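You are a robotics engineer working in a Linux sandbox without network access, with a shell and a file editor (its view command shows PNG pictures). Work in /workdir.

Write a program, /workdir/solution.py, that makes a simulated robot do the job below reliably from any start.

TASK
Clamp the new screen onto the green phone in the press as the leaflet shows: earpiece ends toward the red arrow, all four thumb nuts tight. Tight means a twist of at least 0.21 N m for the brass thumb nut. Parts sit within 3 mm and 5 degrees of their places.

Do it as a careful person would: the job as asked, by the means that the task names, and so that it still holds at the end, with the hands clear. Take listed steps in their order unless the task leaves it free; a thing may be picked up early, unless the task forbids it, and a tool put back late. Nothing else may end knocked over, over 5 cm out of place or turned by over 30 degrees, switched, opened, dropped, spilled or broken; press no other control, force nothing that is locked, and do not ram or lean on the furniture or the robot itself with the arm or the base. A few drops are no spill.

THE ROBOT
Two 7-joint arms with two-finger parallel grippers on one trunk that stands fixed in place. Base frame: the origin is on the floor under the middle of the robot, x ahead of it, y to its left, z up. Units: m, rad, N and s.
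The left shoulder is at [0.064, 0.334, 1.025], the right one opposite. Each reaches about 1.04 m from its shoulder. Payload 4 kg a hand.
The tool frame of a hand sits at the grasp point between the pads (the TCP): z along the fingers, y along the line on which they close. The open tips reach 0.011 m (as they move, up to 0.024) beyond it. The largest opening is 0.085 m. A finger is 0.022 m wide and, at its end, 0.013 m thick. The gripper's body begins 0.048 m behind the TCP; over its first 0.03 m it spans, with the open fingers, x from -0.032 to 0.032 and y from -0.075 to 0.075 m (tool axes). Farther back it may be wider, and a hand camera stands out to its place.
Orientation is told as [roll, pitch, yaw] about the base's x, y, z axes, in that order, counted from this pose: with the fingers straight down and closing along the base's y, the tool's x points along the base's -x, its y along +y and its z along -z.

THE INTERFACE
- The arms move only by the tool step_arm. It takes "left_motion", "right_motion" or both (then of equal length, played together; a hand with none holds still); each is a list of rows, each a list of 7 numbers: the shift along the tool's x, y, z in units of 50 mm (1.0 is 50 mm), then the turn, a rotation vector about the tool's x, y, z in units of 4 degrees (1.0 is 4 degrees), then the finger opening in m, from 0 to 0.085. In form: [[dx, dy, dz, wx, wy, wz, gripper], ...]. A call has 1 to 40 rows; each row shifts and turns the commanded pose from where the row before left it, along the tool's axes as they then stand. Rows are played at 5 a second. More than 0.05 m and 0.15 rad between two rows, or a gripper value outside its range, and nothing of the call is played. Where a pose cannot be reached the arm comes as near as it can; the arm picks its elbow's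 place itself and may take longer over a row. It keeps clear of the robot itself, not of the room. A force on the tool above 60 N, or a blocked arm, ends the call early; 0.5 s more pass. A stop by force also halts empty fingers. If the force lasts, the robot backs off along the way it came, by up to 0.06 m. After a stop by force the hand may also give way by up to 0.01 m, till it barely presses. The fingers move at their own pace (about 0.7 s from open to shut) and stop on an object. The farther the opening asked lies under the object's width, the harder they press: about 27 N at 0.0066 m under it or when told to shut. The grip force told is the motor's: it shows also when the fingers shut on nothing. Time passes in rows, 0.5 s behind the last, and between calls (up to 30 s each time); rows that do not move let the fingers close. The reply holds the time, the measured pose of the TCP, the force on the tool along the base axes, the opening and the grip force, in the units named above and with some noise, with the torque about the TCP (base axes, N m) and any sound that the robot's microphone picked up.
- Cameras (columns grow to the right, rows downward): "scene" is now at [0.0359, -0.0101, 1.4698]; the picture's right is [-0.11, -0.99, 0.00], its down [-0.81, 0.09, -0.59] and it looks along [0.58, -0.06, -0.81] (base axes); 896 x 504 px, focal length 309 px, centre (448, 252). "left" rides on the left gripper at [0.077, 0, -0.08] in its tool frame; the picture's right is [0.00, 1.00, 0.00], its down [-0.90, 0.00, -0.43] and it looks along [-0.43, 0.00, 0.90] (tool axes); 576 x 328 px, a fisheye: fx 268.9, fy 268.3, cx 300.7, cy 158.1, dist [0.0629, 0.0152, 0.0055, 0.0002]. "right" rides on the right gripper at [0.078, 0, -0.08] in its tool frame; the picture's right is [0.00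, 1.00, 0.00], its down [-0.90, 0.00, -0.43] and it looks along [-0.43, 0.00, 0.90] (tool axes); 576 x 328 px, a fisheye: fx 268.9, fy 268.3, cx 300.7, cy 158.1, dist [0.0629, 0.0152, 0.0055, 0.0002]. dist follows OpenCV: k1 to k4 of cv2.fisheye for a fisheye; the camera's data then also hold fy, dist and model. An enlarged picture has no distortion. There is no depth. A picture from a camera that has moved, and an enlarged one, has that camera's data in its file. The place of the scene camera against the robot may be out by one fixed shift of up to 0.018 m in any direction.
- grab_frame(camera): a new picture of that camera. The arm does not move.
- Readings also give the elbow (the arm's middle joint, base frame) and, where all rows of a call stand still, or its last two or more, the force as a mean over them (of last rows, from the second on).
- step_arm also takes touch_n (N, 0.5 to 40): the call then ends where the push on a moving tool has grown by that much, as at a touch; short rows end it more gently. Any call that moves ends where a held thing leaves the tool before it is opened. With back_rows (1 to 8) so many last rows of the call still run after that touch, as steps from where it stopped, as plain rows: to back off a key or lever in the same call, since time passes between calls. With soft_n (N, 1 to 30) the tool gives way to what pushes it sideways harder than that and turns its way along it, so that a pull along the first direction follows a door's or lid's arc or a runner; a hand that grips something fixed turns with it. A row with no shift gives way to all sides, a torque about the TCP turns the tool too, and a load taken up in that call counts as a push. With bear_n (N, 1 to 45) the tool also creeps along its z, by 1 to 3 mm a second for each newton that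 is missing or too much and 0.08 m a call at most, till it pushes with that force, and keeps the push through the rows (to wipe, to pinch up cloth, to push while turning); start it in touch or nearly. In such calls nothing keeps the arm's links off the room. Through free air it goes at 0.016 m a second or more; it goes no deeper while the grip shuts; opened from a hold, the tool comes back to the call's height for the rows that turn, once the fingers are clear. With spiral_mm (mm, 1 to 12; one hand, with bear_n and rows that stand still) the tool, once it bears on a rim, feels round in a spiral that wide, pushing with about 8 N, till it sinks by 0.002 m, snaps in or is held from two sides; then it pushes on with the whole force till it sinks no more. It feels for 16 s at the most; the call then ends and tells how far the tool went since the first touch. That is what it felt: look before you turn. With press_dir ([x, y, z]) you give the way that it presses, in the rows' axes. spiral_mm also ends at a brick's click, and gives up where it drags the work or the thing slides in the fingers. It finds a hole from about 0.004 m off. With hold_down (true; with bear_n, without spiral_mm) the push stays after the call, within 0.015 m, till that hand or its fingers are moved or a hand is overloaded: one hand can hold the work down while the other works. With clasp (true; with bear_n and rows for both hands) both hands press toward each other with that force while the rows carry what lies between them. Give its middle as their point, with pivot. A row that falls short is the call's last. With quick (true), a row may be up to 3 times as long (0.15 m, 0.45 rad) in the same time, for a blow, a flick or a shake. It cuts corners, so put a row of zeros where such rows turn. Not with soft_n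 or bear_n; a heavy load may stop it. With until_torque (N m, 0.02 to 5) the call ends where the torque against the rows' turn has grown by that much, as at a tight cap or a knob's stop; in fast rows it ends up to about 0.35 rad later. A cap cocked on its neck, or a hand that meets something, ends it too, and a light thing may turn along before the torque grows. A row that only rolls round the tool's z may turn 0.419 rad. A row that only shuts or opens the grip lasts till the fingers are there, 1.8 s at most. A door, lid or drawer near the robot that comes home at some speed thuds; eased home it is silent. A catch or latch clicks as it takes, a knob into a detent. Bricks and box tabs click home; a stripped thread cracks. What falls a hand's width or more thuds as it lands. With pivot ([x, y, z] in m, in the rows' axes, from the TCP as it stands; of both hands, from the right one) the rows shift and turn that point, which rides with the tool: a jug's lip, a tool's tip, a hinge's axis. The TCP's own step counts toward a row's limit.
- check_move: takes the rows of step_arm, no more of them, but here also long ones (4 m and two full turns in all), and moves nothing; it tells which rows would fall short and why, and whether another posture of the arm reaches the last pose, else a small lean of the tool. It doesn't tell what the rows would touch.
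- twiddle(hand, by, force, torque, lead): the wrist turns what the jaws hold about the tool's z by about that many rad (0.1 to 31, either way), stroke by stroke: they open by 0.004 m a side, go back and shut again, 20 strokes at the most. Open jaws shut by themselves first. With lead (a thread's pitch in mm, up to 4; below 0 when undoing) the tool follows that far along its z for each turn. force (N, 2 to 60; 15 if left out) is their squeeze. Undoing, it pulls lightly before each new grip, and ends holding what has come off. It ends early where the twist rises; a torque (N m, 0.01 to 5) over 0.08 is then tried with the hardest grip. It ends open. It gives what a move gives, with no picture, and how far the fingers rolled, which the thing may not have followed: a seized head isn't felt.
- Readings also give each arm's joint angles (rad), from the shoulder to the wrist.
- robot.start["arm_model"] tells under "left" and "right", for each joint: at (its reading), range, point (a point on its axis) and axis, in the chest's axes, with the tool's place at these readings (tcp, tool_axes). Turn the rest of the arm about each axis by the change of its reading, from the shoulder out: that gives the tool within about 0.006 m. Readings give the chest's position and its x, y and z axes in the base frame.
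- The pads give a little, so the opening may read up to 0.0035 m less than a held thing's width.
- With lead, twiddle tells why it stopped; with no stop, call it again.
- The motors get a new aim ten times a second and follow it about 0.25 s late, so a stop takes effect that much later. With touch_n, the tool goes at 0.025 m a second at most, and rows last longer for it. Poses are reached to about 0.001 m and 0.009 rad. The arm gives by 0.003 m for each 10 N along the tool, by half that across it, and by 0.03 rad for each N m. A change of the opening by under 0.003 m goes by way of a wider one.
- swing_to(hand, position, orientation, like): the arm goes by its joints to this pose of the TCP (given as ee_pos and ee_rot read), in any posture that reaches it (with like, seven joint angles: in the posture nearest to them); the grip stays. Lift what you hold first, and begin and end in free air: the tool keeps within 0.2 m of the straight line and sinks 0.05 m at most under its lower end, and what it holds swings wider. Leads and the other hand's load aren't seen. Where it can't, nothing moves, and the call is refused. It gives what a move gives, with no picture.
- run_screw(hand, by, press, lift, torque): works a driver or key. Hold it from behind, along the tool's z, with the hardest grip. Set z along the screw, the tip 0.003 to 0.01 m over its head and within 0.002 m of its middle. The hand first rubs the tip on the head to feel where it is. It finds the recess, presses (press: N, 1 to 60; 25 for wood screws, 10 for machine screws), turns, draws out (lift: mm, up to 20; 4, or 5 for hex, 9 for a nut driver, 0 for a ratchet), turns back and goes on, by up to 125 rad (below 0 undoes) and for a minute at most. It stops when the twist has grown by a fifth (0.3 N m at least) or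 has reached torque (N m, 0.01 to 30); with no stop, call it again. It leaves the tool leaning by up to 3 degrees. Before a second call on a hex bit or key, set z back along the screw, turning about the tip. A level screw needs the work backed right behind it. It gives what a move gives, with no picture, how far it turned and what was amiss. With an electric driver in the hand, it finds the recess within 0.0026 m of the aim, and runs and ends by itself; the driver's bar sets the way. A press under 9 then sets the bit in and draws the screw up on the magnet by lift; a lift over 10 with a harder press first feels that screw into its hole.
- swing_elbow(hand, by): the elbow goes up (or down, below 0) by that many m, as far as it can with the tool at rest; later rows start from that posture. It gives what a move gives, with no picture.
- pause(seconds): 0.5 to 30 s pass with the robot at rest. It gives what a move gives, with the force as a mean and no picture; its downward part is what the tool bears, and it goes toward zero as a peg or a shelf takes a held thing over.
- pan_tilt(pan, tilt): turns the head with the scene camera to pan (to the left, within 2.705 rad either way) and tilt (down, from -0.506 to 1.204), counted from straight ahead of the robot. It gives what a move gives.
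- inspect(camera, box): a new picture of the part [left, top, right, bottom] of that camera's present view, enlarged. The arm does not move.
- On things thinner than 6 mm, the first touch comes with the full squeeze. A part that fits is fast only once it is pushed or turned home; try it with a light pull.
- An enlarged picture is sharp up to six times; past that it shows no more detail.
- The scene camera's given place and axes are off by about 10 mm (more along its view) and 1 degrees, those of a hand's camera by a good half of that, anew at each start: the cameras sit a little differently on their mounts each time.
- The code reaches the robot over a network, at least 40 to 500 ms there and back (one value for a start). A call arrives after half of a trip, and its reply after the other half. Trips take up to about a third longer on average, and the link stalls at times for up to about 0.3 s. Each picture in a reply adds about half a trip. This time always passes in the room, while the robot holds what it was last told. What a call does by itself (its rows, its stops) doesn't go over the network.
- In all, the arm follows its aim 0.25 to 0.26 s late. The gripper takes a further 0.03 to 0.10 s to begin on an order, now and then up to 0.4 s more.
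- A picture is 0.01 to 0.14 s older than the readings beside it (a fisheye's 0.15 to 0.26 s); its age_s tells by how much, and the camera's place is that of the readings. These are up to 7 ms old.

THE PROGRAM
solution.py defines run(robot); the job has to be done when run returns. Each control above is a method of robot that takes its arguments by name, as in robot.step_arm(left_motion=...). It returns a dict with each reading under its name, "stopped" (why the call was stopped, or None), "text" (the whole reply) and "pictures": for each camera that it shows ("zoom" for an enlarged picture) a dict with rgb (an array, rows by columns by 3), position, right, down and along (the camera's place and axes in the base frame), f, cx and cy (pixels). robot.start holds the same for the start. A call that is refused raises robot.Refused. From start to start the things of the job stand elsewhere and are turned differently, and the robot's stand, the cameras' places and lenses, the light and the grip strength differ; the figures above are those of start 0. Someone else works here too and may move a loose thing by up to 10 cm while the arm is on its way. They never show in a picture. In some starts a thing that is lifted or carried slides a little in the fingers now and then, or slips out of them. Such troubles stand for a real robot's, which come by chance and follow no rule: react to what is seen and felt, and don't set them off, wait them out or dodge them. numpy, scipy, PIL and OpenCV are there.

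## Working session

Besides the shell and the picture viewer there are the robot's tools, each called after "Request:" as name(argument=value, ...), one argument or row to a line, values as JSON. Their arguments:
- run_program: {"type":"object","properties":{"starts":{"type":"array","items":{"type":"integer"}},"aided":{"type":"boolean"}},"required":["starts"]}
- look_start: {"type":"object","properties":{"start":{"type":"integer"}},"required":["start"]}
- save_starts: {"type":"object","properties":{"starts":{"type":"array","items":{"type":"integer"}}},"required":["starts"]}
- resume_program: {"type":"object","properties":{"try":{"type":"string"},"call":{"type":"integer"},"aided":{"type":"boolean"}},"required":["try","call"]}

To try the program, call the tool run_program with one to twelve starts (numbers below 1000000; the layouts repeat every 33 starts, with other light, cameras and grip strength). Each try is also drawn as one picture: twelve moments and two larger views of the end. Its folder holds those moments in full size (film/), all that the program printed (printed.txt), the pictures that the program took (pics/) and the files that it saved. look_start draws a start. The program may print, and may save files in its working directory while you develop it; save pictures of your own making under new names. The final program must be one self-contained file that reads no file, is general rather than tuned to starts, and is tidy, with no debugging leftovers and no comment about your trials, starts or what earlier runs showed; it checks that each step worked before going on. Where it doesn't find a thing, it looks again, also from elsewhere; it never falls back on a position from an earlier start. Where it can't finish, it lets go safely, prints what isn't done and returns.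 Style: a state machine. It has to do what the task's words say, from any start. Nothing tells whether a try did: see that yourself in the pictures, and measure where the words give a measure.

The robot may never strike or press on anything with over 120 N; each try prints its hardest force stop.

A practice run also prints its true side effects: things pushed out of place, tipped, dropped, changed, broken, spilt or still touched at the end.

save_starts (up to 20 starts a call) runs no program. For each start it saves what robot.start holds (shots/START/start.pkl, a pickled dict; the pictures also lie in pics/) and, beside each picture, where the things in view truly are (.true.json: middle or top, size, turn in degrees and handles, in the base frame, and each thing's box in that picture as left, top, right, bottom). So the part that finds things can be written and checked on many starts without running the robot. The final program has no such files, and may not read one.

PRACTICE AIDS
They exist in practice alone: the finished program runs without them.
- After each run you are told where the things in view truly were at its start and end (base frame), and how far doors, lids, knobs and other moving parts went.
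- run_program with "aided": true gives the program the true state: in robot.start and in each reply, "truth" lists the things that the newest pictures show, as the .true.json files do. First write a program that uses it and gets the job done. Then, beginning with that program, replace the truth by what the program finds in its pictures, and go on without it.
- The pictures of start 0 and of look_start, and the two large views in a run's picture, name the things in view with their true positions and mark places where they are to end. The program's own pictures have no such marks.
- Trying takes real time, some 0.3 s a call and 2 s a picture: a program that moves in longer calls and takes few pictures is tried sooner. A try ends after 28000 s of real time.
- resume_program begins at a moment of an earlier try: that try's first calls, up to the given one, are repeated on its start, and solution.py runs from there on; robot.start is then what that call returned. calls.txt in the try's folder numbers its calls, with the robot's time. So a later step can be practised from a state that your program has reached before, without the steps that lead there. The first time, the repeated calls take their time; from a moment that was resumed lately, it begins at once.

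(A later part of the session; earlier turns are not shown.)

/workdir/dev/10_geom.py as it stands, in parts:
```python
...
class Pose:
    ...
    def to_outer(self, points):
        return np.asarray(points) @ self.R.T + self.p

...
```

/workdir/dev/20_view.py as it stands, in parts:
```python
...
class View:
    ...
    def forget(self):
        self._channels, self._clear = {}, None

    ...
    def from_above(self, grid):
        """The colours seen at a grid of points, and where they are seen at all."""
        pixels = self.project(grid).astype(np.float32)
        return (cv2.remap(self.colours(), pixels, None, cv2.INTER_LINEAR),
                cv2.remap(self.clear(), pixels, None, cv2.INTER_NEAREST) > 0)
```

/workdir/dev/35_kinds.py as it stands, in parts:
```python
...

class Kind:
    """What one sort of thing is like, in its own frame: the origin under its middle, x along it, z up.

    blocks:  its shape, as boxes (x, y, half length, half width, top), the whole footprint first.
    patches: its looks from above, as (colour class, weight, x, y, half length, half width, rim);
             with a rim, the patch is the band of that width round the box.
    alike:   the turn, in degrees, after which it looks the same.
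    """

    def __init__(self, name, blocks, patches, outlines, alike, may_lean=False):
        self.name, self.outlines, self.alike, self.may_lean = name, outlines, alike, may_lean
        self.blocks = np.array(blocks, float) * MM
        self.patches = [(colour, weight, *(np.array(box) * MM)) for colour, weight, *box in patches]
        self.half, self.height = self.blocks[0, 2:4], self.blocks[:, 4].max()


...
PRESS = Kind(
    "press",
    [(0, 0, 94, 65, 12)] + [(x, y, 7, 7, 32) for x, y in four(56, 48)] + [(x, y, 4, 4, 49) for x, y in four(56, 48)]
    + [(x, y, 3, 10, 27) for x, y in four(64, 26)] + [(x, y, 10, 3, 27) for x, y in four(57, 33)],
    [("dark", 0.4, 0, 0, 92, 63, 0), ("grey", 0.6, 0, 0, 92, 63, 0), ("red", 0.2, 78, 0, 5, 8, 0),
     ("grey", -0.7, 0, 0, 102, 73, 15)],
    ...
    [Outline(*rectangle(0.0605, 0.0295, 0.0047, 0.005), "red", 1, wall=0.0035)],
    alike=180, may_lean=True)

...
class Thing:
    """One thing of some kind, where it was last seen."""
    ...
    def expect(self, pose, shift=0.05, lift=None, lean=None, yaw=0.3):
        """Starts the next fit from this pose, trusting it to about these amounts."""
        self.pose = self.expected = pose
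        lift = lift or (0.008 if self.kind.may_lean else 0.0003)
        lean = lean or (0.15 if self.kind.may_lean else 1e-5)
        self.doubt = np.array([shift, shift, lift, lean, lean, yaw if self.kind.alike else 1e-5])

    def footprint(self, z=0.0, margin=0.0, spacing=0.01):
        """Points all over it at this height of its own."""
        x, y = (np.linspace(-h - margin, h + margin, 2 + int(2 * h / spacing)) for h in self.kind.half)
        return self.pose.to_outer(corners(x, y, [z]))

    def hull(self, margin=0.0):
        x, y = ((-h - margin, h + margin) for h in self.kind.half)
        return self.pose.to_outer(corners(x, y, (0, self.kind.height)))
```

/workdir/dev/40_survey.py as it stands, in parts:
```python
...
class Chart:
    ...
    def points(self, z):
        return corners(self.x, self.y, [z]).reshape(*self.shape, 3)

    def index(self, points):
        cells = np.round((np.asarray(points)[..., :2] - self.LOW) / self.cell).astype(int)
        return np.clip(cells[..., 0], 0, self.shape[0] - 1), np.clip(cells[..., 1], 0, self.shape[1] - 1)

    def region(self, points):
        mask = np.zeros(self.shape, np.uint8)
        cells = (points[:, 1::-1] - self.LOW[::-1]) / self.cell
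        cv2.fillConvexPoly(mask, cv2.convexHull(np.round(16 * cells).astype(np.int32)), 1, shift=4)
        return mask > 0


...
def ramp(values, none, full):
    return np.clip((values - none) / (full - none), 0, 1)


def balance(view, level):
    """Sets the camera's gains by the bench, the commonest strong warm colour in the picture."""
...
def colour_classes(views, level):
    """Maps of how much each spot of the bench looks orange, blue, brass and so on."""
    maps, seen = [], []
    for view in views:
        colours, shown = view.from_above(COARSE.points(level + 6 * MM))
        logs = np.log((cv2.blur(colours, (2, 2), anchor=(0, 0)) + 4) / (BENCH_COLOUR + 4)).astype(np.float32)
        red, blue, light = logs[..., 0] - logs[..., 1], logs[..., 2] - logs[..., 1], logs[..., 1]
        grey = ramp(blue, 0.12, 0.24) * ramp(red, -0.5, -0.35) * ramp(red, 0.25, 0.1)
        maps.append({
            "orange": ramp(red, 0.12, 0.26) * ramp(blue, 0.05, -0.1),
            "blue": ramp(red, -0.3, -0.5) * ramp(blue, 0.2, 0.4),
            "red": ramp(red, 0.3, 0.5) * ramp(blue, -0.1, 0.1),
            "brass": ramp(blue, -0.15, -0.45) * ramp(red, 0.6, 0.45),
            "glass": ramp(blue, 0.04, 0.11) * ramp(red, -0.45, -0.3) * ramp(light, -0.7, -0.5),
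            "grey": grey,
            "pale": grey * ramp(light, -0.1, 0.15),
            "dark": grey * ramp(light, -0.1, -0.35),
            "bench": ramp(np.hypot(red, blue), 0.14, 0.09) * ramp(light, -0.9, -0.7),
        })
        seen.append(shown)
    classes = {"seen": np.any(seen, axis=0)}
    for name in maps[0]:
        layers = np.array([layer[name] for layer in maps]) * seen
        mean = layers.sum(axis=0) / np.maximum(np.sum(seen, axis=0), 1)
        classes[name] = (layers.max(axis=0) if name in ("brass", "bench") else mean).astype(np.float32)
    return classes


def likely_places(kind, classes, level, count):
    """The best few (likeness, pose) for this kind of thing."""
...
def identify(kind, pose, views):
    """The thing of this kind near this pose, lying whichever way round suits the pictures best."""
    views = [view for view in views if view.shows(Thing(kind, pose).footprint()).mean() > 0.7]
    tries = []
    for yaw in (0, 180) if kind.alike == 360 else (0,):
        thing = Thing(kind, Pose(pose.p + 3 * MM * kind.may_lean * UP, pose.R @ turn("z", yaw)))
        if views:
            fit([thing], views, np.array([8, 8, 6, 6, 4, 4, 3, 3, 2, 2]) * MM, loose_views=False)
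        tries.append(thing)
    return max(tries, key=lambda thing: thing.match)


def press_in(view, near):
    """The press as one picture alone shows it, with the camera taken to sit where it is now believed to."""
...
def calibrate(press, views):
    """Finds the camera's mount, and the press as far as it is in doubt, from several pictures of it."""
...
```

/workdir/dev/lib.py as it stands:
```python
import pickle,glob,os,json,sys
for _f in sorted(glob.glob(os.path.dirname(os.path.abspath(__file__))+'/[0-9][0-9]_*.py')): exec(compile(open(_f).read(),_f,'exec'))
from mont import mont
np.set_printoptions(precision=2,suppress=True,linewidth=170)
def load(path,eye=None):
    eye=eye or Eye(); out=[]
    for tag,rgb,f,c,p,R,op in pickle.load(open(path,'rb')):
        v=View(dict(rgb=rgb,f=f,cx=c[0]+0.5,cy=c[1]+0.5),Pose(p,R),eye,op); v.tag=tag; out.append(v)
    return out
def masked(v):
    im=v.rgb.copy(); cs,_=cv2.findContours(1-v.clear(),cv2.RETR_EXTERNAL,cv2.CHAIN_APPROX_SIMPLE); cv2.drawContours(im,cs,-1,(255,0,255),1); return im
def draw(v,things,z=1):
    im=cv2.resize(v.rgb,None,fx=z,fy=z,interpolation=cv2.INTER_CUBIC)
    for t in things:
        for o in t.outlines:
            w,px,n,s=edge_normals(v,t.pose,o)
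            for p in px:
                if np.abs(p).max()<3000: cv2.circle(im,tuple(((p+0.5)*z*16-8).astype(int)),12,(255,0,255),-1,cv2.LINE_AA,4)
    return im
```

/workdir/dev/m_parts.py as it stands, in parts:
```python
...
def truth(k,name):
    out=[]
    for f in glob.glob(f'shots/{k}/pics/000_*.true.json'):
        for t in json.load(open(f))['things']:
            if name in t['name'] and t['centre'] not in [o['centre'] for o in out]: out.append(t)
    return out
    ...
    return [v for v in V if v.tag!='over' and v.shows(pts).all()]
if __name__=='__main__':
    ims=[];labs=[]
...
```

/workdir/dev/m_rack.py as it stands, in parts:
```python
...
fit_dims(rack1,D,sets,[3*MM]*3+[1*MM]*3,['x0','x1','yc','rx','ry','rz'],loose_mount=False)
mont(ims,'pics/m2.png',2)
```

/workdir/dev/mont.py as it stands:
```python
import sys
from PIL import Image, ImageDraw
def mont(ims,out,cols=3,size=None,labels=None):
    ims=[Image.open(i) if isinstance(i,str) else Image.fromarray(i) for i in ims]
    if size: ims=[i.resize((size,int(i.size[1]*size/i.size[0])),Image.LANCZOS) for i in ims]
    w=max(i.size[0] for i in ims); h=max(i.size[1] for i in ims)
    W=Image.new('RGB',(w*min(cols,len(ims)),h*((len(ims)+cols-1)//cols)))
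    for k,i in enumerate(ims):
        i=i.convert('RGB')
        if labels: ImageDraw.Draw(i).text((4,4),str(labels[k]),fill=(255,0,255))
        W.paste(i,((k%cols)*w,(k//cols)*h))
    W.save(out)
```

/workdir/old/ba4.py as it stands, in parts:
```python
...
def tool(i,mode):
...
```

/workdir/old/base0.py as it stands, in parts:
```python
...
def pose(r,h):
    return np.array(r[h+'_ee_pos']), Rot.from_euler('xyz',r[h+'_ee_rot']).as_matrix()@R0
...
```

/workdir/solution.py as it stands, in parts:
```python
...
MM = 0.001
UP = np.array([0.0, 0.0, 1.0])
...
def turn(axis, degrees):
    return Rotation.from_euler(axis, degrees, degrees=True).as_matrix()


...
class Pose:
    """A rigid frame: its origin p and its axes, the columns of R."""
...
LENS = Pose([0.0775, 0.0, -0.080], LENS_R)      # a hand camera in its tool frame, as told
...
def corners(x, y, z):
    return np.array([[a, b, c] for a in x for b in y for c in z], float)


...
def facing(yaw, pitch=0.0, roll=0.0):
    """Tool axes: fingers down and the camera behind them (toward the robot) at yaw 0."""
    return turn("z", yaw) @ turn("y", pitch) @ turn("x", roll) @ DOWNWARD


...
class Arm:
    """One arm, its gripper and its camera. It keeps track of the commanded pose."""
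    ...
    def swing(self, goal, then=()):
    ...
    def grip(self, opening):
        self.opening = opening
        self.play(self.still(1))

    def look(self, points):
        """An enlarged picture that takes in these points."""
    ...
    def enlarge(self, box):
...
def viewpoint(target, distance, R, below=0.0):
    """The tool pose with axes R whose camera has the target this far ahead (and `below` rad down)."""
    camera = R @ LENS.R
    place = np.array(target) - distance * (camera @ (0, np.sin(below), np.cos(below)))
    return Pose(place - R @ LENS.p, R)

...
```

```bash
cd /workdir; python3 - <<'EOF'
p='/workdir/dev/35_kinds.py'
s=open(p).read()
s=s.replace('''    alike:   the turn, in degrees, after which it looks the same.
    """

    def __init__(self, name, blocks, patches, outlines, alike, may_lean=False):
        self.name, self.outlines, self.alike, self.may_lean = name, outlines, alike, may_lean
''','''    alike:   the turn, in degrees, after which it looks the same (0: it is round).
    hold:    how a loose one is gripped; lean: how far, in rad, it is apt to lie out of level.
    """

    def __init__(self, name, blocks, patches, outlines, alike, hold=None, lean=1e-5):
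        self.name, self.outlines, self.alike, self.hold, self.lean = name, outlines, alike, hold, lean
''')
s=s.replace('''class Kind:''','''class Hold:
    """Where fingers take a part, in mm: its width there, how far off its middle they may be, the top of
    the faces that they press on, how high their tips should be, and the least of those faces that will do."""

    def __init__(self, width, offset, top, tips, least):
        self.width, self.offset, self.top, self.tips, self.least = np.array([width, offset, top, tips, least]) * MM


class Kind:''')
parts=s.split('may_lean=True)')
assert len(parts)==6
h=['hold=Hold(59, 24, 5, 0.2, 1.5), lean=0.15)','hold=Hold(59, 24, 9, 1.5, 2.5), lean=0.15)','hold=Hold(55.8, 24, 3.2, 0.2, 0.9), lean=0.15)','hold=Hold(17.5, 0, 32, 11, 12), lean=0.05)','hold=Hold(27.5, 0, 15, 3, 6), lean=0.02)']
s=''.join(a+b for a,b in zip(parts,h+['']))
s=s.replace('''        lift = lift or (0.008 if self.kind.may_lean else 0.0003)
        lean = lean or (0.15 if self.kind.may_lean else 1e-5)
''','''        lift = lift or (0.0003 + 0.06 * self.kind.lean)
        lean = lean or self.kind.lean
''')
s=s.replace('''    def footprint(''','''    def pin(self):
        """Holds it where it is in the fits to come."""
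        self.expected, self.doubt = self.pose, FIXED

    def footprint(''')
open(p,'w').write(s)

p='/workdir/dev/40_survey.py'
s=open(p).read()
s=s.replace("Pose(pose.p + 3 * MM * kind.may_lean * UP, pose.R @ turn(\"z\", yaw))","Pose(pose.p, pose.R @ turn(\"z\", yaw))")
s=s.replace('''            "bench": ramp(np.hypot(red, blue), 0.14, 0.09) * ramp(light, -0.9, -0.7),
''','''            "bench": ramp(np.hypot(red, blue), 0.14, 0.09) * ramp(light, -0.9, -0.7),
            "light": light,
''')
open(p,'w').write(s)
EOF
cat > dev/t_collect.py <<'EOF'

import pickle
def run(robot):
    left,right=Arm(robot,'left'),Arm(robot,'right')
    V=[]
    def keep(v,tag): V.append((tag,v.rgb,v.f,v.centre,v.tool.p,v.tool.R,v.opening)); return v
    def over(x,y):
        R=facing(180,12)
        right.swing(Pose(np.array([x,y,1.17])-R@LENS.p,R)) or print("FAIL")
        return right.enlarge([105,0,495,170])
    left.swing(Pose([0.36,0.36,1.08],facing(180))) or print("FAIL")
    right.grip(0.004)
    first=keep(over(0.50,-0.20),'first'); balance(first,0.74)
    press=press_in(first,likely_places(PRESS,colour_classes([first],0.74),0.74,1)[0][1]); c=press.pose.p*[1,1,0]+[0,0,0.752]
    for dy in (0.26,0.06,-0.14): keep(over(c[0]-0.03,c[1]+dy),'over')
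    box=c+corners((-0.1,0.1),(-0.07,0.07),(0,))
    for yaw,pitch,roll,dist in ((100,5,12,0.22),(180,20,0,0.24),(260,5,12,0.22),(340,12,0,0.22)):
        ok=right.swing(viewpoint(c,dist,facing(yaw,pitch,roll),-0.12)); ok or print("FAIL")
        keep(right.look(box),'press')
    pickle.dump(V,open('views.pkl','wb'))
    if abs(robot.start['head pan, tilt'][0]+0.11)<1:
        right.grip(0.066)
        right.swing(Pose([0.45,-0.15,1.0],facing(90,0,0)))
        left.swing(Pose([0.45,0.17,1.05],facing(0,0,-70)))
        keep(left.enlarge([150,0,450,300]),'hand'); print(right.aim.p)
    pickle.dump(V,open('views.pkl','wb'))
EOF
cat > dev/build.sh <<'EOF'
#!/bin/sh
cd /workdir/dev; cat [0-9][0-9]_*.py $@ > ../solution.py; cd ..; python3 -m py_compile solution.py && wc -l solution.py
EOF
chmod +x dev/build.sh; dev/build.sh t_collect.py; python3 -c "
import pickle; s=pickle.load(open('/workdir/shots/0/start.pkl','rb')); print(list(s))"
```

```text
795 solution.py
['stopped', 'text', 'time_s', 'left_ee_pos', 'left_ee_rot', 'left_ft_force', 'left_wrist_torque', 'left_gripper_width', 'left_finger_force', 'left_joint angles', 'left_elbow', 'right_ee_pos', 'right_ee_rot', 'right_ft_force', 'right_wrist_torque', 'right_gripper_width', 'right_finger_force', 'right_joint angles', 'right_elbow', 'chest position', 'chest axes', 'head pan, tilt', 'pictures']
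```

```bash
cd /workdir; python3 - <<'EOF'
p='dev/t_collect.py'
s=open(p).read()
s=s[:s.index("    if abs(robot.start['head")]+"    pickle.dump({k:v for k,v in robot.start.items() if k!='truth'},open('start.pkl','wb'))\n"
open(p,'w').write(s)
EOF
dev/build.sh t_collect.py
```

```text
790 solution.py
```

Request:
run_program(
  starts=[12,13,14,17,18,8],
  aided=true,
)

```text
start 12: the program ran to its end; ended at 48 s after 18 calls; force stops 0; side effects: none; picture: runs/008_start12/film.png
truly, at the start (base frame, m): orange rubber pad middle [0.667, 0.153, 0.742], turned 89.0 degrees; screenless green phone middle [0.446, -0.138, 0.751], turned 16.0 degrees; white-edged new screen middle [0.595, -0.019, 0.752], turned 98.0 degrees; orange rubber pad middle [0.456, 0.012, 0.752], turned 151.0 degrees; clear press plate middle [0.688, -0.346, 0.757], turned 23.0 degrees; brass thumb nut middle [0.534, -0.306, 0.747], turned 10.0 degrees; brass thumb nut middle [0.519, -0.449, 0.747], turned 41.0 degrees; brass thumb nut middle [0.751, -0.146, 0.747], turned -159.0 degrees; brass thumb nut middle [0.483, -0.378, 0.747], turned 177.0 degrees; flip phone middle [0.5, 0.245, 0.748], turned -86.0 degrees; travel charger middle [0.619, 0.244, 0.748], turned -96.0 degrees; earphones middle [0.715, 0.245, 0.748], turned -87.0 degrees; mailer right inner wall middle [0.545, 0.358, 0.741], turned to 0.0 degrees (shut 90.0, open 0.0); mailer right wall top middle [0.545, 0.39, 0.741], turned to 0.0 degrees (shut 90.0, open 0.0)
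truly, at the end (base frame, m): orange rubber pad middle [0.667, 0.153, 0.742], turned 89.0 degrees; screenless green phone middle [0.446, -0.138, 0.751], turned 16.0 degrees; white-edged new screen middle [0.595, -0.019, 0.752], turned 98.0 degrees; orange rubber pad middle [0.456, 0.012, 0.752], turned 151.0 degrees; clear press plate middle [0.688, -0.346, 0.757], turned 23.0 degrees; brass thumb nut middle [0.534, -0.306, 0.747], turned 10.0 degrees; brass thumb nut middle [0.519, -0.449, 0.747], turned 41.0 degrees; brass thumb nut middle [0.751, -0.146, 0.747], turned -159.0 degrees; brass thumb nut middle [0.483, -0.378, 0.747], turned 177.0 degrees; leaflet middle [0.899, -0.168, 0.873], turned -94.0 degrees; mailer right front ear middle [0.461, 0.43, 0.741], turned to -0.0 degrees (shut 90.0, open 0.0); flip phone middle [0.5, 0.245, 0.748], turned -86.0 degrees; mailer right inner wall middle [0.545, 0.358, 0.741], turned to 0.0 degrees (shut 90.0, open 0.0); mailer right wall top middle [0.545, 0.39, 0.741], turned to 0.0 degrees (shut 90.0, open 0.0); mailer right outer wall middle [0.545, 0.422, 0.741], turned to -0.0 degrees (shut 90.0, open 0.0); mailer front wall middle [0.46, 0.545, 0.741], turned to 0.0 degrees (shut 90.0, open 0.0)
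truly, parts that move: mailer right inner wall turns from 90 (shut) to 0 (open) degrees: 0 at the start, 0 to 0 on the way, 0 at the end; mailer right wall top turns from 90 (shut) to 0 (open) degrees: 0 at the start, 0 to 0 on the way, 0 at the end; mailer right front ear turns from 90 (shut) to 0 (open) degrees: -0 at the start, -0 to -0 on the way, -0 at the end; mailer right outer wall turns from 90 (shut) to 0 (open) degrees: -0 at the start, -0 to -0 on the way, -0 at the end; mailer front wall turns from 90 (shut) to 0 (open) degrees: 0 at the start, 0 to 0 on the way, 0 at the end

start 13: the program ran to its end; ended at 55 s after 18 calls; force stops 0; side effects: none; picture: runs/008_start13/film.png
truly, at the start (base frame, m): orange rubber pad middle [0.542, 0.058, 0.75], turned -105.0 degrees; screenless green phone middle [0.624, -0.122, 0.756], turned -174.0 degrees; white-edged new screen middle [0.755, -0.045, 0.752], turned -145.0 degrees; orange rubber pad middle [0.731, 0.095, 0.744], turned 115.0 degrees; clear press plate middle [0.71, -0.432, 0.757], turned 114.0 degrees; brass thumb nut middle [0.642, -0.311, 0.747], turned 12.0 degrees; brass thumb nut middle [0.585, -0.319, 0.747], turned 155.0 degrees; brass thumb nut middle [0.553, -0.427, 0.747], turned 86.0 degrees; brass thumb nut middle [0.492, -0.374, 0.747], turned 12.0 degrees; flip phone middle [0.55, 0.195, 0.748], turned -86.0 degrees; travel charger middle [0.669, 0.194, 0.748], turned -96.0 degrees
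truly, at the end (base frame, m): orange rubber pad middle [0.542, 0.058, 0.75], turned -105.0 degrees; screenless green phone middle [0.624, -0.122, 0.756], turned -174.0 degrees; white-edged new screen middle [0.755, -0.045, 0.752], turned -145.0 degrees; orange rubber pad middle [0.731, 0.095, 0.744], turned 115.0 degrees; clear press plate middle [0.71, -0.432, 0.757], turned 114.0 degrees; brass thumb nut middle [0.642, -0.311, 0.747], turned 12.0 degrees; brass thumb nut middle [0.585, -0.319, 0.747], turned 155.0 degrees; brass thumb nut middle [0.553, -0.427, 0.747], turned 86.0 degrees; brass thumb nut middle [0.492, -0.374, 0.747], turned 12.0 degrees; leaflet middle [0.967, -0.191, 0.873], turned -100.0 degrees; mailer right front ear middle [0.511, 0.38, 0.741], turned to -0.0 degrees (shut 90.0, open 0.0); mailer front wall middle [0.51, 0.495, 0.741], turned to 0.0 degrees (shut 90.0, open 0.0); mailer right outer wall middle [0.595, 0.373, 0.741], turned to -0.0 degrees (shut 90.0, open 0.0); mailer right wall top middle [0.595, 0.34, 0.741], turned to 0.0 degrees (shut 90.0, open 0.0); mailer right inner wall middle [0.595, 0.309, 0.741], turned to 0.0 degrees (shut 90.0, open 0.0); flip phone middle [0.55, 0.195, 0.748], turned -86.0 degrees
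truly, parts that move: mailer right front ear turns from 90 (shut) to 0 (open) degrees: -0 at the start, -0 to -0 on the way, -0 at the end; mailer front wall turns from 90 (shut) to 0 (open) degrees: 0 at the start, 0 to 0 on the way, 0 at the end; mailer right outer wall turns from 90 (shut) to 0 (open) degrees: -0 at the start, -0 to -0 on the way, -0 at the end; mailer right wall top turns from 90 (shut) to 0 (open) degrees: 0 at the start, 0 to 0 on the way, 0 at the end; mailer right inner wall turns from 90 (shut) to 0 (open) degrees: 0 at the start, 0 to 0 on the way, 0 at the end

start 14: the program ran to its end; ended at 49 s after 18 calls; force stops 0; side effects: none; picture: runs/008_start14/film.png
truly, at the start (base frame, m): orange rubber pad middle [0.445, 0.04, 0.753], turned -82.0 degrees; screenless green phone middle [0.361, -0.099, 0.752], turned -62.0 degrees; white-edged new screen middle [0.596, -0.051, 0.753], turned 178.0 degrees; orange rubber pad middle [0.604, 0.086, 0.753], turned 117.0 degrees; clear press plate middle [0.506, -0.336, 0.757], turned 0.0 degrees; brass thumb nut middle [0.624, -0.213, 0.747], turned 136.0 degrees; brass thumb nut middle [0.349, -0.449, 0.747], turned -141.0 degrees; brass thumb nut middle [0.65, -0.154, 0.747], turned -12.0 degrees; brass thumb nut middle [0.385, -0.362, 0.747], turned 135.0 degrees; leaflet middle [0.814, -0.256, 0.873], turned -91.0 degrees; travel charger middle [0.519, 0.244, 0.748], turned -96.0 degrees; earphones middle [0.615, 0.245, 0.748], turned -87.0 degrees
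truly, at the end (base frame, m): orange rubber pad middle [0.445, 0.04, 0.753], turned -82.0 degrees; screenless green phone middle [0.361, -0.099, 0.752], turned -62.0 degrees; white-edged new screen middle [0.596, -0.051, 0.753], turned 178.0 degrees; orange rubber pad middle [0.604, 0.086, 0.753], turned 117.0 degrees; clear press plate middle [0.506, -0.336, 0.757], turned 0.0 degrees; brass thumb nut middle [0.624, -0.213, 0.747], turned 136.0 degrees; brass thumb nut middle [0.349, -0.449, 0.747], turned -141.0 degrees; brass thumb nut middle [0.65, -0.154, 0.747], turned -12.0 degrees; brass thumb nut middle [0.385, -0.362, 0.747], turned 135.0 degrees; leaflet middle [0.814, -0.256, 0.873], turned -91.0 degrees; mailer right front ear middle [0.361, 0.43, 0.741], turned to -0.0 degrees (shut 90.0, open 0.0); mailer right inner wall middle [0.445, 0.358, 0.741], turned to 0.0 degrees (shut 90.0, open 0.0); mailer right wall top middle [0.445, 0.39, 0.741], turned to 0.0 degrees (shut 90.0, open 0.0); flip phone middle [0.4, 0.245, 0.748], turned -86.0 degrees; mailer right outer wall middle [0.445, 0.422, 0.741], turned to -0.0 degrees (shut 90.0, open 0.0); travel charger middle [0.519, 0.244, 0.748], turned -96.0 degrees
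truly, parts that move: mailer right front ear turns from 90 (shut) to 0 (open) degrees: -0 at the start, -0 to -0 on the way, -0 at the end; mailer right inner wall turns from 90 (shut) to 0 (open) degrees: 0 at the start, 0 to 0 on the way, 0 at the end; mailer right wall top turns from 90 (shut) to 0 (open) degrees: 0 at the start, 0 to 0 on the way, 0 at the end; mailer right outer wall turns from 90 (shut) to 0 (open) degrees: -0 at the start, -0 to -0 on the way, -0 at the end; mailer right back ear turns from 90 (shut) to 0 (open) degrees: 0 at the start, 0 to 0 on the way, 0 at the end

start 17: the program ran to its end; ended at 51 s after 18 calls; force stops 0; side effects: none; picture: runs/008_start17/film.png
truly, at the start (base frame, m): orange rubber pad middle [0.518, 0.078, 0.749], turned 20.0 degrees; screenless green phone middle [0.741, 0.114, 0.744], turned -81.0 degrees; white-edged new screen middle [0.762, -0.259, 0.748], turned 32.0 degrees; orange rubber pad middle [0.598, -0.066, 0.753], turned 9.0 degrees; clear press plate middle [0.725, -0.441, 0.757], turned -79.0 degrees; brass thumb nut middle [0.515, -0.449, 0.747], turned 169.0 degrees; brass thumb nut middle [0.668, -0.322, 0.747], turned 20.0 degrees; brass thumb nut middle [0.57, -0.358, 0.747], turned -71.0 degrees; brass thumb nut middle [0.472, -0.356, 0.747], turned -98.0 degrees; flip phone middle [0.55, 0.195, 0.748], turned -86.0 degrees
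truly, at the end (base frame, m): orange rubber pad middle [0.518, 0.078, 0.749], turned 20.0 degrees; screenless green phone middle [0.741, 0.114, 0.744], turned -81.0 degrees; white-edged new screen middle [0.762, -0.259, 0.748], turned 32.0 degrees; orange rubber pad middle [0.598, -0.066, 0.753], turned 9.0 degrees; clear press plate middle [0.725, -0.441, 0.757], turned -79.0 degrees; brass thumb nut middle [0.515, -0.449, 0.747], turned 169.0 degrees; brass thumb nut middle [0.668, -0.322, 0.747], turned 20.0 degrees; brass thumb nut middle [0.57, -0.358, 0.747], turned -71.0 degrees; brass thumb nut middle [0.472, -0.356, 0.747], turned -98.0 degrees; leaflet middle [0.969, -0.18, 0.873], turned -84.0 degrees; mailer right front ear middle [0.511, 0.38, 0.741], turned to -0.0 degrees (shut 90.0, open 0.0); mailer front wall middle [0.51, 0.495, 0.741], turned to 0.0 degrees (shut 90.0, open 0.0); mailer right outer wall middle [0.595, 0.372, 0.741], turned to -0.0 degrees (shut 90.0, open 0.0); mailer right wall top middle [0.595, 0.34, 0.741], turned to 0.0 degrees (shut 90.0, open 0.0); mailer right inner wall middle [0.595, 0.308, 0.741], turned to 0.0 degrees (shut 90.0, open 0.0); flip phone middle [0.55, 0.195, 0.748], turned -86.0 degrees
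truly, parts that move: mailer right front ear turns from 90 (shut) to 0 (open) degrees: -0 at the start, -0 to -0 on the way, -0 at the end; mailer front wall turns from 90 (shut) to 0 (open) degrees: 0 at the start, 0 to 0 on the way, 0 at the end; mailer right outer wall turns from 90 (shut) to 0 (open) degrees: -0 at the start, -0 to -0 on the way, -0 at the end; mailer right wall top turns from 90 (shut) to 0 (open) degrees: 0 at the start, 0 to 0 on the way, 0 at the end; mailer right inner wall turns from 90 (shut) to 0 (open) degrees: 0 at the start, 0 to 0 on the way, 0 at the end

start 18: the program ran to its end; ended at 53 s after 18 calls; force stops 0; side effects: none; picture: runs/008_start18/film.png
truly, at the start (base frame, m): orange rubber pad middle [0.56, -0.107, 0.745], turned -1.0 degrees; screenless green phone middle [0.499, -0.258, 0.744], turned 3.0 degrees; white-edged new screen middle [0.748, -0.199, 0.751], turned 2.0 degrees; orange rubber pad middle [0.791, -0.034, 0.745], turned 179.0 degrees; clear press plate middle [0.747, -0.478, 0.757], turned -12.0 degrees; brass thumb nut middle [0.61, -0.382, 0.747], turned -1.0 degrees; brass thumb nut middle [0.748, -0.31, 0.747], turned -58.0 degrees; brass thumb nut middle [0.53, -0.386, 0.747], turned 75.0 degrees; brass thumb nut middle [0.557, -0.436, 0.747], turned 6.0 degrees; flip phone middle [0.55, 0.145, 0.748], turned -86.0 degrees; travel charger middle [0.669, 0.144, 0.748], turned -96.0 degrees; earphones middle [0.765, 0.145, 0.748], turned -87.0 degrees; mailer right inner wall middle [0.595, 0.258, 0.741], turned to 0.0 degrees (shut 90.0, open 0.0)
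truly, at the end (base frame, m): orange rubber pad middle [0.56, -0.107, 0.745], turned -1.0 degrees; screenless green phone middle [0.499, -0.258, 0.744], turned 3.0 degrees; white-edged new screen middle [0.748, -0.199, 0.751], turned 2.0 degrees; orange rubber pad middle [0.791, -0.034, 0.745], turned 179.0 degrees; clear press plate middle [0.747, -0.478, 0.757], turned -12.0 degrees; brass thumb nut middle [0.61, -0.382, 0.747], turned -1.0 degrees; brass thumb nut middle [0.748, -0.31, 0.747], turned -58.0 degrees; brass thumb nut middle [0.53, -0.386, 0.747], turned 75.0 degrees; brass thumb nut middle [0.557, -0.436, 0.747], turned 6.0 degrees; leaflet middle [0.968, -0.251, 0.873], turned -99.0 degrees; mailer right front ear middle [0.511, 0.33, 0.741], turned to -0.0 degrees (shut 90.0, open 0.0); mailer front wall middle [0.51, 0.445, 0.741], turned to 0.0 degrees (shut 90.0, open 0.0); mailer right outer wall middle [0.595, 0.322, 0.741], turned to -0.0 degrees (shut 90.0, open 0.0); mailer right wall top middle [0.595, 0.29, 0.741], turned to 0.0 degrees (shut 90.0, open 0.0); mailer middle [0.595, 0.445, 0.741], turned -90.0 degrees; mailer left front ear middle [0.511, 0.56, 0.741], turned to -0.0 degrees (shut 90.0, open 0.0)
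truly, parts that move: mailer right inner wall turns from 90 (shut) to 0 (open) degrees: 0 at the start, 0 to 0 on the way, 0 at the end; mailer right front ear turns from 90 (shut) to 0 (open) degrees: -0 at the start, -0 to -0 on the way, -0 at the end; mailer front wall turns from 90 (shut) to 0 (open) degrees: 0 at the start, 0 to 0 on the way, 0 at the end; mailer right outer wall turns from 90 (shut) to 0 (open) degrees: -0 at the start, -0 to -0 on the way, -0 at the end; mailer right wall top turns from 90 (shut) to 0 (open) degrees: 0 at the start, 0 to 0 on the way, 0 at the end; mailer left front ear turns from 90 (shut) to 0 (open) degrees: -0 at the start, -0 to -0 on the way, -0 at the end

start 8: the program ran to its end; ended at 50 s after 18 calls; force stops 0; side effects: none; picture: runs/008_start8/film.png
truly, at the start (base frame, m): orange rubber pad middle [0.483, 0.103, 0.749], turned 88.0 degrees; screenless green phone middle [0.715, -0.097, 0.752], turned -89.0 degrees; white-edged new screen middle [0.7, -0.006, 0.752], turned 100.0 degrees; orange rubber pad middle [0.687, 0.106, 0.75], turned -115.0 degrees; clear press plate middle [0.67, -0.333, 0.757], turned -119.0 degrees; brass thumb nut middle [0.518, -0.418, 0.747], turned 167.0 degrees; brass thumb nut middle [0.513, -0.324, 0.747], turned -76.0 degrees; brass thumb nut middle [0.467, -0.173, 0.747], turned -106.0 degrees; brass thumb nut middle [0.445, -0.393, 0.747], turned -87.0 degrees; flip phone middle [0.5, 0.245, 0.748], turned -86.0 degrees; travel charger middle [0.619, 0.244, 0.748], turned -96.0 degrees; earphones middle [0.715, 0.245, 0.748], turned -87.0 degrees; mailer right inner wall middle [0.545, 0.358, 0.741], turned to 0.0 degrees (shut 90.0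, open 0.0); mailer right wall top middle [0.545, 0.39, 0.741], turned to 0.0 degrees (shut 90.0, open 0.0); mailer right outer wall middle [0.545, 0.422, 0.741], turned to -0.0 degrees (shut 90.0, open 0.0); mailer right front ear middle [0.461, 0.43, 0.741], turned to -0.0 degrees (shut 90.0, open 0.0)
truly, at the end (base frame, m): orange rubber pad middle [0.483, 0.103, 0.749], turned 88.0 degrees; screenless green phone middle [0.715, -0.097, 0.752], turned -89.0 degrees; white-edged new screen middle [0.7, -0.006, 0.752], turned 100.0 degrees; orange rubber pad middle [0.687, 0.106, 0.75], turned -115.0 degrees; clear press plate middle [0.67, -0.333, 0.757], turned -119.0 degrees; brass thumb nut middle [0.518, -0.418, 0.747], turned 167.0 degrees; brass thumb nut middle [0.513, -0.324, 0.747], turned -76.0 degrees; brass thumb nut middle [0.467, -0.173, 0.747], turned -106.0 degrees; brass thumb nut middle [0.445, -0.393, 0.747], turned -87.0 degrees; leaflet middle [0.922, -0.113, 0.873], turned -97.0 degrees; mailer right front ear middle [0.461, 0.43, 0.741], turned to -0.0 degrees (shut 90.0, open 0.0); flip phone middle [0.5, 0.245, 0.748], turned -86.0 degrees; mailer right inner wall middle [0.545, 0.358, 0.741], turned to 0.0 degrees (shut 90.0, open 0.0); mailer right wall top middle [0.545, 0.39, 0.741], turned to 0.0 degrees (shut 90.0, open 0.0); mailer right outer wall middle [0.545, 0.422, 0.741], turned to -0.0 degrees (shut 90.0, open 0.0); mailer front wall middle [0.46, 0.545, 0.741], turned to 0.0 degrees (shut 90.0, open 0.0)
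truly, parts that move: mailer right inner wall turns from 90 (shut) to 0 (open) degrees: 0 at the start, 0 to 0 on the way, 0 at the end; mailer right wall top turns from 90 (shut) to 0 (open) degrees: 0 at the start, 0 to 0 on the way, 0 at the end; mailer right outer wall turns from 90 (shut) to 0 (open) degrees: -0 at the start, -0 to -0 on the way, -0 at the end; mailer right front ear turns from 90 (shut) to 0 (open) degrees: -0 at the start, -0 to -0 on the way, -0 at the end; mailer front wall turns from 90 (shut) to 0 (open) degrees: 0 at the start, 0 to 0 on the way, 0 at the end
```

```bash
cd /workdir; cat runs/008*/printed.txt | head; cat > dev/t_cal2.py <<'EOF'
from lib import *
import time
out={}; ims=[]; prof=[]
for k in (12,13,14,17,18,8):
    V=load(f'runs/008_start{k}/views.pkl'); balance(V[0],0.74)
    press=press_in(V[0],likely_places(PRESS,colour_classes(V[:1],0.74),0.74,1)[0][1])
    press.expect(Pose([*press.pose.p[:2],0.74],turn('z',press.pose.yaw)))
    P=[v for v in V if v.tag=='press']; O=[v for v in V if v.tag=='over']
    ok=calibrate(press,P)
    for v in O: v.forget()
    fit([press],P+O,np.array([3,3,2,2,1,1])*MM,loose_mount=True)
    print(k,ok,np.r_[press.pose.p*1e3,press.pose.yaw],press.matches)
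    out[k]=(press.pose.p,press.pose.R,V[0].eye.mount.p,V[0].eye.mount.R,[v.slack for v in V],V[0].eye.gain)
    C=colour_classes(O,0.74)
    a=[v.from_above(COARSE.points(0.742)) for v in O]
    im=sum(c*s[...,None] for c,s in a)/np.maximum(sum(s for c,s in a),1)[...,None]
    ims.append(np.clip(im,0,255).astype(np.uint8)[::-1,::-1].copy())
    i,j=COARSE.index(press.pose.p)
    for name in ('light','bench'):
        py=np.median(C[name][i-60:i+80],0); px=np.median(C[name][:,j-100:j+140],1)
        for t in range(len(py)-1): cv2.line(ims[-1],(479-t,int(300-60*py[t])),(478-t,int(300-60*py[t+1])),(255,0,255) if name=='light' else (0,255,0))
        for t in range(len(px)-1): cv2.line(ims[-1],(int(400+60*px[t]),339-t),(int(400+60*px[t+1]),338-t),(255,0,255) if name=='light' else (0,255,0))
pickle.dump(out,open('dev/cal8.pkl','wb'))
mont(ims,'pics/m2.png',3)
EOF
python3 dev/t_cal2.py
```

```text
12 True [ 579.76 -165.    739.93   -0.04] [0.96 0.95 0.96 0.96 0.92 0.97 0.96]
13 True [ 630.35 -214.88  739.93    0.08] [0.94 0.93 0.93 0.92 0.91 0.95 0.95]
14 True [ 480.1  -165.23  740.04    0.06] [0.9  0.89 0.88 0.91 0.84 0.9  0.88]
17 True [ 629.79 -214.84  739.98    0.02] [0.92 0.95 0.94 0.97 0.89 0.96 0.96]
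18 True [ 629.82 -265.29  740.07    0.07] [0.92 0.93 0.96 0.96 0.92 0.97 0.91]
8 True [ 579.83 -165.08  740.04   -0.  ] [0.87 0.88 0.89 0.91 0.83 0.9  0.81]
```

View /workdir/pics/m2.png

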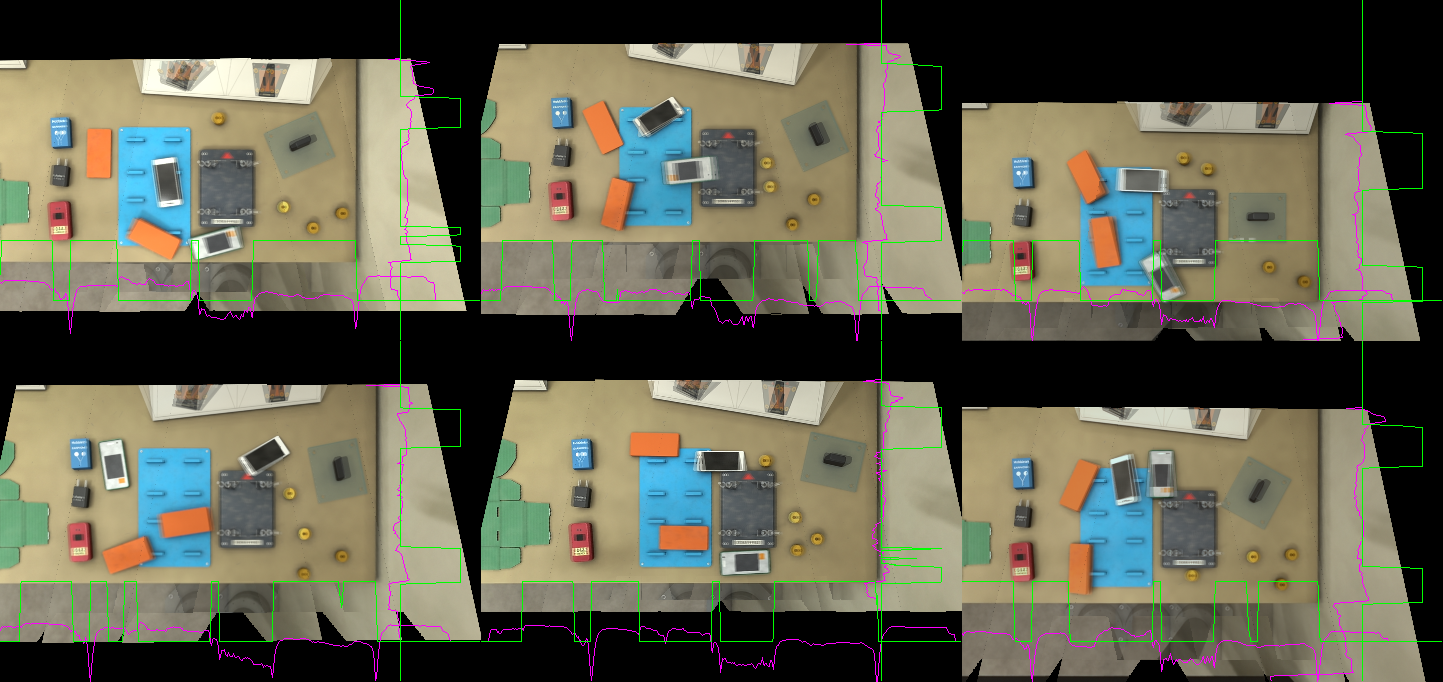

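```bash
cd /workdir; cat > dev/45_bench.py <<'EOF'

# ---------------------------------------------------------------- what is known of the bench

LEAFLET_ORDER = [PAD, PHONE, SCREEN, PAD, PLATE, NUT, NUT, NUT, NUT]


class Relief:
    """The heights of all that stands on the bench, for testing where a hand can be."""

    def __init__(self, bench, without=()):
        self.heights = (bench.level + bench.clutter).astype(np.float32)
        for thing in bench.things():
            if not any(thing is other for other in without):
                for x, y, half_x, half_y, top in thing.kind.blocks:
                    self.add_face(thing.pose.to_outer(corners((x - half_x, x + half_x), (y - half_y, y + half_y), [top])),
                                  thing.pose.R[:, 2])
        self.close = cv2.dilate(self.heights, np.ones((3, 3)))
        self.roomy = cv2.dilate(self.heights, np.ones((21, 21)))

    def add_face(self, face, normal):
        i, j = np.nonzero(FINE.region(face))
        z = face[0, 2] - ((FINE.x[i] - face[0, 0]) * normal[0] + (FINE.y[j] - face[0, 1]) * normal[1]) / normal[2]
        self.heights[i, j] = np.maximum(self.heights[i, j], z)

    def under(self, points):
        return self.heights[FINE.index(points)]

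    def depth(self, points, roomy=False):
        """How deep the deepest of these points lies in things (below 0: how clear they all are)."""
        return np.max((self.roomy if roomy else self.close)[FINE.index(points)] - points[..., 2], axis=-1)

    def flat_spots(self, half_x, half_y):
        """The middles of all level patches of this size."""
        window = np.ones((2 * int(half_x / FINE.cell) + 1, 2 * int(half_y / FINE.cell) + 1))
        top, bottom = cv2.dilate(self.heights, window), cv2.erode(self.heights, window)
        i, j = 5 * np.array(np.nonzero(((top - bottom < 0.5 * MM) & (top > 0.0) & (top < 2.0))[::5, ::5]))
        return np.c_[FINE.x[i], FINE.y[j], top[i, j]]


class Bench:
    """The press, the rack, the loose parts, those already put in, and all else that is in the way."""

    def __init__(self, press):
        self.press, self.rack = press, None
        self.loose, self.stack = [], []
        self.wall = -np.inf
        self.clutter = np.zeros(FINE.shape)

    @property
    def level(self):
        return self.press.pose.p[2]

    def things(self):
        return [self.press, *filter(None, [self.rack]), *self.stack, *self.loose]

    def survey(self, views):
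        classes = colour_classes(views, self.level)
        self.rack = self.rack or next(iter(self.find(RACK, 1, classes, views)), None)
        self.loose = []
        wanted = LEAFLET_ORDER[len(self.stack):]
        self.loose = [thing for kind in dict.fromkeys(wanted)
                      for thing in self.find(kind, wanted.count(kind), classes, views)]
        self.chart_clutter(classes)

    def find(self, kind, count, classes, views):
        relief, found = Relief(self), []
        for likeness, pose in likely_places(kind, classes, self.level, LEAFLET_ORDER.count(kind) + 3):
            if likeness < 0.5 or sum(score > 1.3 for score, _ in found) >= count:
                break
            if kind.hold:
                support = np.median(relief.under(Thing(kind, pose).footprint()))
                pose.p[2] = np.clip(support, self.level, self.level + STUD_TOP) + 0.02 * kind.lean
            thing = identify(kind, pose, views)
            known = [other for other in self.stack + [other for _, other in found] if other.kind is kind]
            if all(np.linalg.norm(thing.pose.p - other.pose.p) > 0.012 for other in known):
                found.append((0.5 * likeness + thing.match, thing))
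        return [thing for score, thing in sorted(found, key=lambda pair: -pair[0]) if score > 1.05][:count]

    def chart_clutter(self, classes):
        """Finds the side wall, the bench's near edge, and whatever else is neither bench nor a known thing."""
        row, column = COARSE.index(self.press.pose.p)
        across = np.median(classes["light"][row - 50:row + 70], axis=0)
        crease = cv2.medianBlur(across.astype(np.float32)[None], 5)[0] * 0 + cv2.blur(across[None], (17, 1))[0] - across
        seen = classes["seen"][row] & (cv2.erode(classes["seen"][row].astype(np.uint8)[None], np.ones((1, 21)))[0] > 0)
        crease = (crease * seen)[:column - 45]
        self.wall = COARSE.y[crease.argmax()] if crease.max() > 0.08 else -np.inf
        bare = classes["bench"] * ramp(classes["light"], -0.5, -0.2)
        along = bare[:row - 35, COARSE.y > self.wall].mean(axis=1)
        edge = COARSE.x[2 + np.argmax(along[4:] - along[:-4])]

        odd = classes["bench"] < 0.3
        odd[(COARSE.x < edge + 0.01)[:, None] | (COARSE.y < self.wall + 0.02)] = False
        for thing in self.things():
            odd[COARSE.region(thing.hull(margin=0.008 + 0.2 * thing.kind.height))] = False
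        odd = cv2.morphologyEx(odd.astype(np.uint8), cv2.MORPH_OPEN, np.ones((6, 6)))
        _, labels, stats, _ = cv2.connectedComponentsWithStats(odd)
        standing = (stats[labels, cv2.CC_STAT_AREA] * COARSE.cell ** 2 > 0.015) & (COARSE.x > COARSE.x[row])[:, None]
        heights = odd * np.where(standing, 0.28, 0.025)
        self.clutter = heights[COARSE.index(FINE.points(0))]
        self.clutter[FINE.x < edge] = -2.0
        self.clutter[:, FINE.y < self.wall] = 2.0
EOF
python3 - <<'EOF'
p='/workdir/dev/45_bench.py'
s=open(p).read()
s=s.replace("cv2.medianBlur(across.astype(np.float32)[None], 5)[0] * 0 + ","")
s=s.replace('''seen = classes["seen"][row] & (cv2.erode(classes["seen"][row].astype(np.uint8)[None], np.ones((1, 21)))[0] > 0)''','''seen = cv2.erode(classes["seen"][row].astype(np.uint8)[None], np.ones((1, 21)))[0]''')
open(p,'w').write(s)
EOF
cat > dev/t_survey.py <<'EOF'
from lib import *
import time
CAL8=pickle.load(open('dev/cal8.pkl','rb'))
def truth(k,name):
    out=[]
    for f in glob.glob(f'shots/{k}/pics/000_*.true.json'):
        for t in json.load(open(f))['things']:
            if name in t['name'] and t['centre'] not in [o['centre'] for o in out]: out.append(t)
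    return out
NAMES={PAD:'pad',PHONE:'green phone',SCREEN:'new screen',PLATE:'plate',NUT:'nut'}
def bench8(k):
    V=load(f'runs/008_start{k}/views.pkl'); c=CAL8[k]; V[0].eye.mount=Pose(c[2],c[3]); V[0].eye.gain=c[5]
    for v,s in zip(V,c[4]): v.slack=s
    B=Bench(Thing(PRESS,Pose(c[0],c[1]))); O=[v for v in V if v.tag=='over']; B.survey(O); return B,O
def report(k,B):
    s=''
    for t in B.loose:
        kind=t.kind; c=t.pose.to_outer([0,0,kind.height/2]); tr=min(truth(k,NAMES[kind]),key=lambda u:np.linalg.norm(c-u['centre']))
        d=(c-tr['centre'])*1e3
        s+=' %s[%.2f e%.1f z%.1f t%.0f/%d%s]'%(kind.name,t.match,np.hypot(*d[:2]),d[2],t.pose.tilt,tr['tilt'],' y%.0f'%(((t.pose.yaw-tr['yaw']-90+kind.alike/2)%kind.alike)-kind.alike/2) if kind.alike else '')
    return s
def show(B):
    h=Relief(B).heights-B.level
    return cv2.resize(cv2.applyColorMap((np.clip(h+0.004,0,0.05)*5100).astype(np.uint8),cv2.COLORMAP_TURBO)[::-1,::-1,::-1],None,fx=0.45,fy=0.45,interpolation=cv2.INTER_AREA)
if __name__=='__main__':
    ims=[]
    for k in CAL8:
        t0=time.time(); B,O=bench8(k)
        print(k,round(time.time()-t0,1),'wall %.3f'%(B.wall-B.press.pose.p[1]),'rack',(B.rack.pose.p-B.press.pose.p)*1e3,report(k,B)); ims.append(show(B))
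    mont(ims,'pics/m2.png',3)
EOF
python3 dev/t_survey.py
```

```text
12 7.8 wall -0.325 rack [  5.08 180.02   0.06]  pad[1.00 e0.2 z1.6 t2/0 y0] pad[1.00 e0.3 z-0.4 t9/10 y1] phone[1.00 e0.2 z-1.3 t8/8 y-0] screen[1.00 e1.1 z0.0 t0/0 y0] plate[0.99 e0.9 z0.4 t0/0 y0] nut[0.89 e0.7 z-0.1 t0/0] nut[0.89 e0.5 z-0.6 t0/0] nut[0.88 e0.3 z0.4 t0/0] nut[0.86 e0.9 z0.6 t1/0]
13 8.0 wall -0.325 rack [  4.8  180.09   0.1 ]  pad[1.00 e0.1 z1.0 t3/2 y0] pad[1.00 e0.6 z-0.3 t10/10 y1] phone[1.00 e0.2 z-0.6 t1/1 y0] screen[1.00 e0.9 z-0.7 t11/11 y-1] plate[0.98 e0.7 z0.0 t0/0 y0] nut[0.92 e0.6 z0.3 t1/0] nut[0.92 e1.3 z-0.8 t0/0] nut[0.89 e0.6 z0.6 t1/0] nut[0.82 e0.5 z-0.6 t0/0]
14 7.9 wall -0.327 rack [  5.   180.16   0.11]  pad[1.00 e0.3 z0.1 t12/12 y-1] pad[1.00 e0.3 z1.1 t7/7 y0] phone[0.98 e0.6 z-0.3 t10/11 y1] screen[1.00 e0.6 z-0.5 t2/2 y0] plate[0.99 e0.5 z0.9 t0/0 y-0] nut[0.91 e1.3 z-0.4 t0/0] nut[0.88 e0.6 z0.5 t1/0] nut[0.84 e0.4 z0.5 t1/0] nut[0.83 e0.4 z0.4 t1/0]
17 7.7 wall -0.325 rack [  4.84 180.01   0.12]  pad[1.00 e0.4 z1.3 t0/0 y-0] pad[1.00 e0.5 z0.7 t6/6 y-0] phone[1.00 e0.5 z-0.9 t0/0 y-0] screen[1.00 e1.0 z-0.1 t8/8 y-1] plate[0.97 e0.8 z-0.2 t0/0 y0] nut[0.90 e0.8 z-1.0 t0/0] nut[0.89 e0.3 z0.1 t0/0] nut[0.89 e0.1 z-0.3 t0/0] nut[0.84 e0.1 z0.7 t0/0]
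18 7.9 wall -0.325 rack [  4.72 180.07  -0.01]  pad[1.00 e0.4 z-0.1 t5/5 y-0] pad[1.00 e0.5 z0.9 t0/0 y0] phone[1.00 e0.5 z-0.0 t0/0 y-0] screen[1.00 e0.7 z-0.2 t14/14 y-1] plate[0.98 e0.4 z0.8 t0/0 y-0] nut[0.93 e0.4 z0.6 t1/0] nut[0.92 e0.1 z0.9 t0/0] nut[0.88 e0.8 z0.2 t0/0] nut[0.83 e0.3 z0.5 t0/0]
8 8.0 wall -0.325 rack [  5.08 180.1    0.4 ]  pad[1.00 e0.5 z0.6 t12/13 y0] pad[0.99 e0.6 z-0.1 t13/15 y0] phone[1.00 e1.0 z-0.5 t7/7 y-0] screen[1.00 e0.5 z-0.2 t13/13 y-1] plate[0.99 e0.3 z0.8 t0/0 y0] nut[0.97 e0.8 z-0.4 t0/0] nut[0.94 e0.3 z0.8 t0/0] nut[0.91 e0.9 z-0.1 t0/0] nut[0.90 e0.3 z0.3 t0/0]
```

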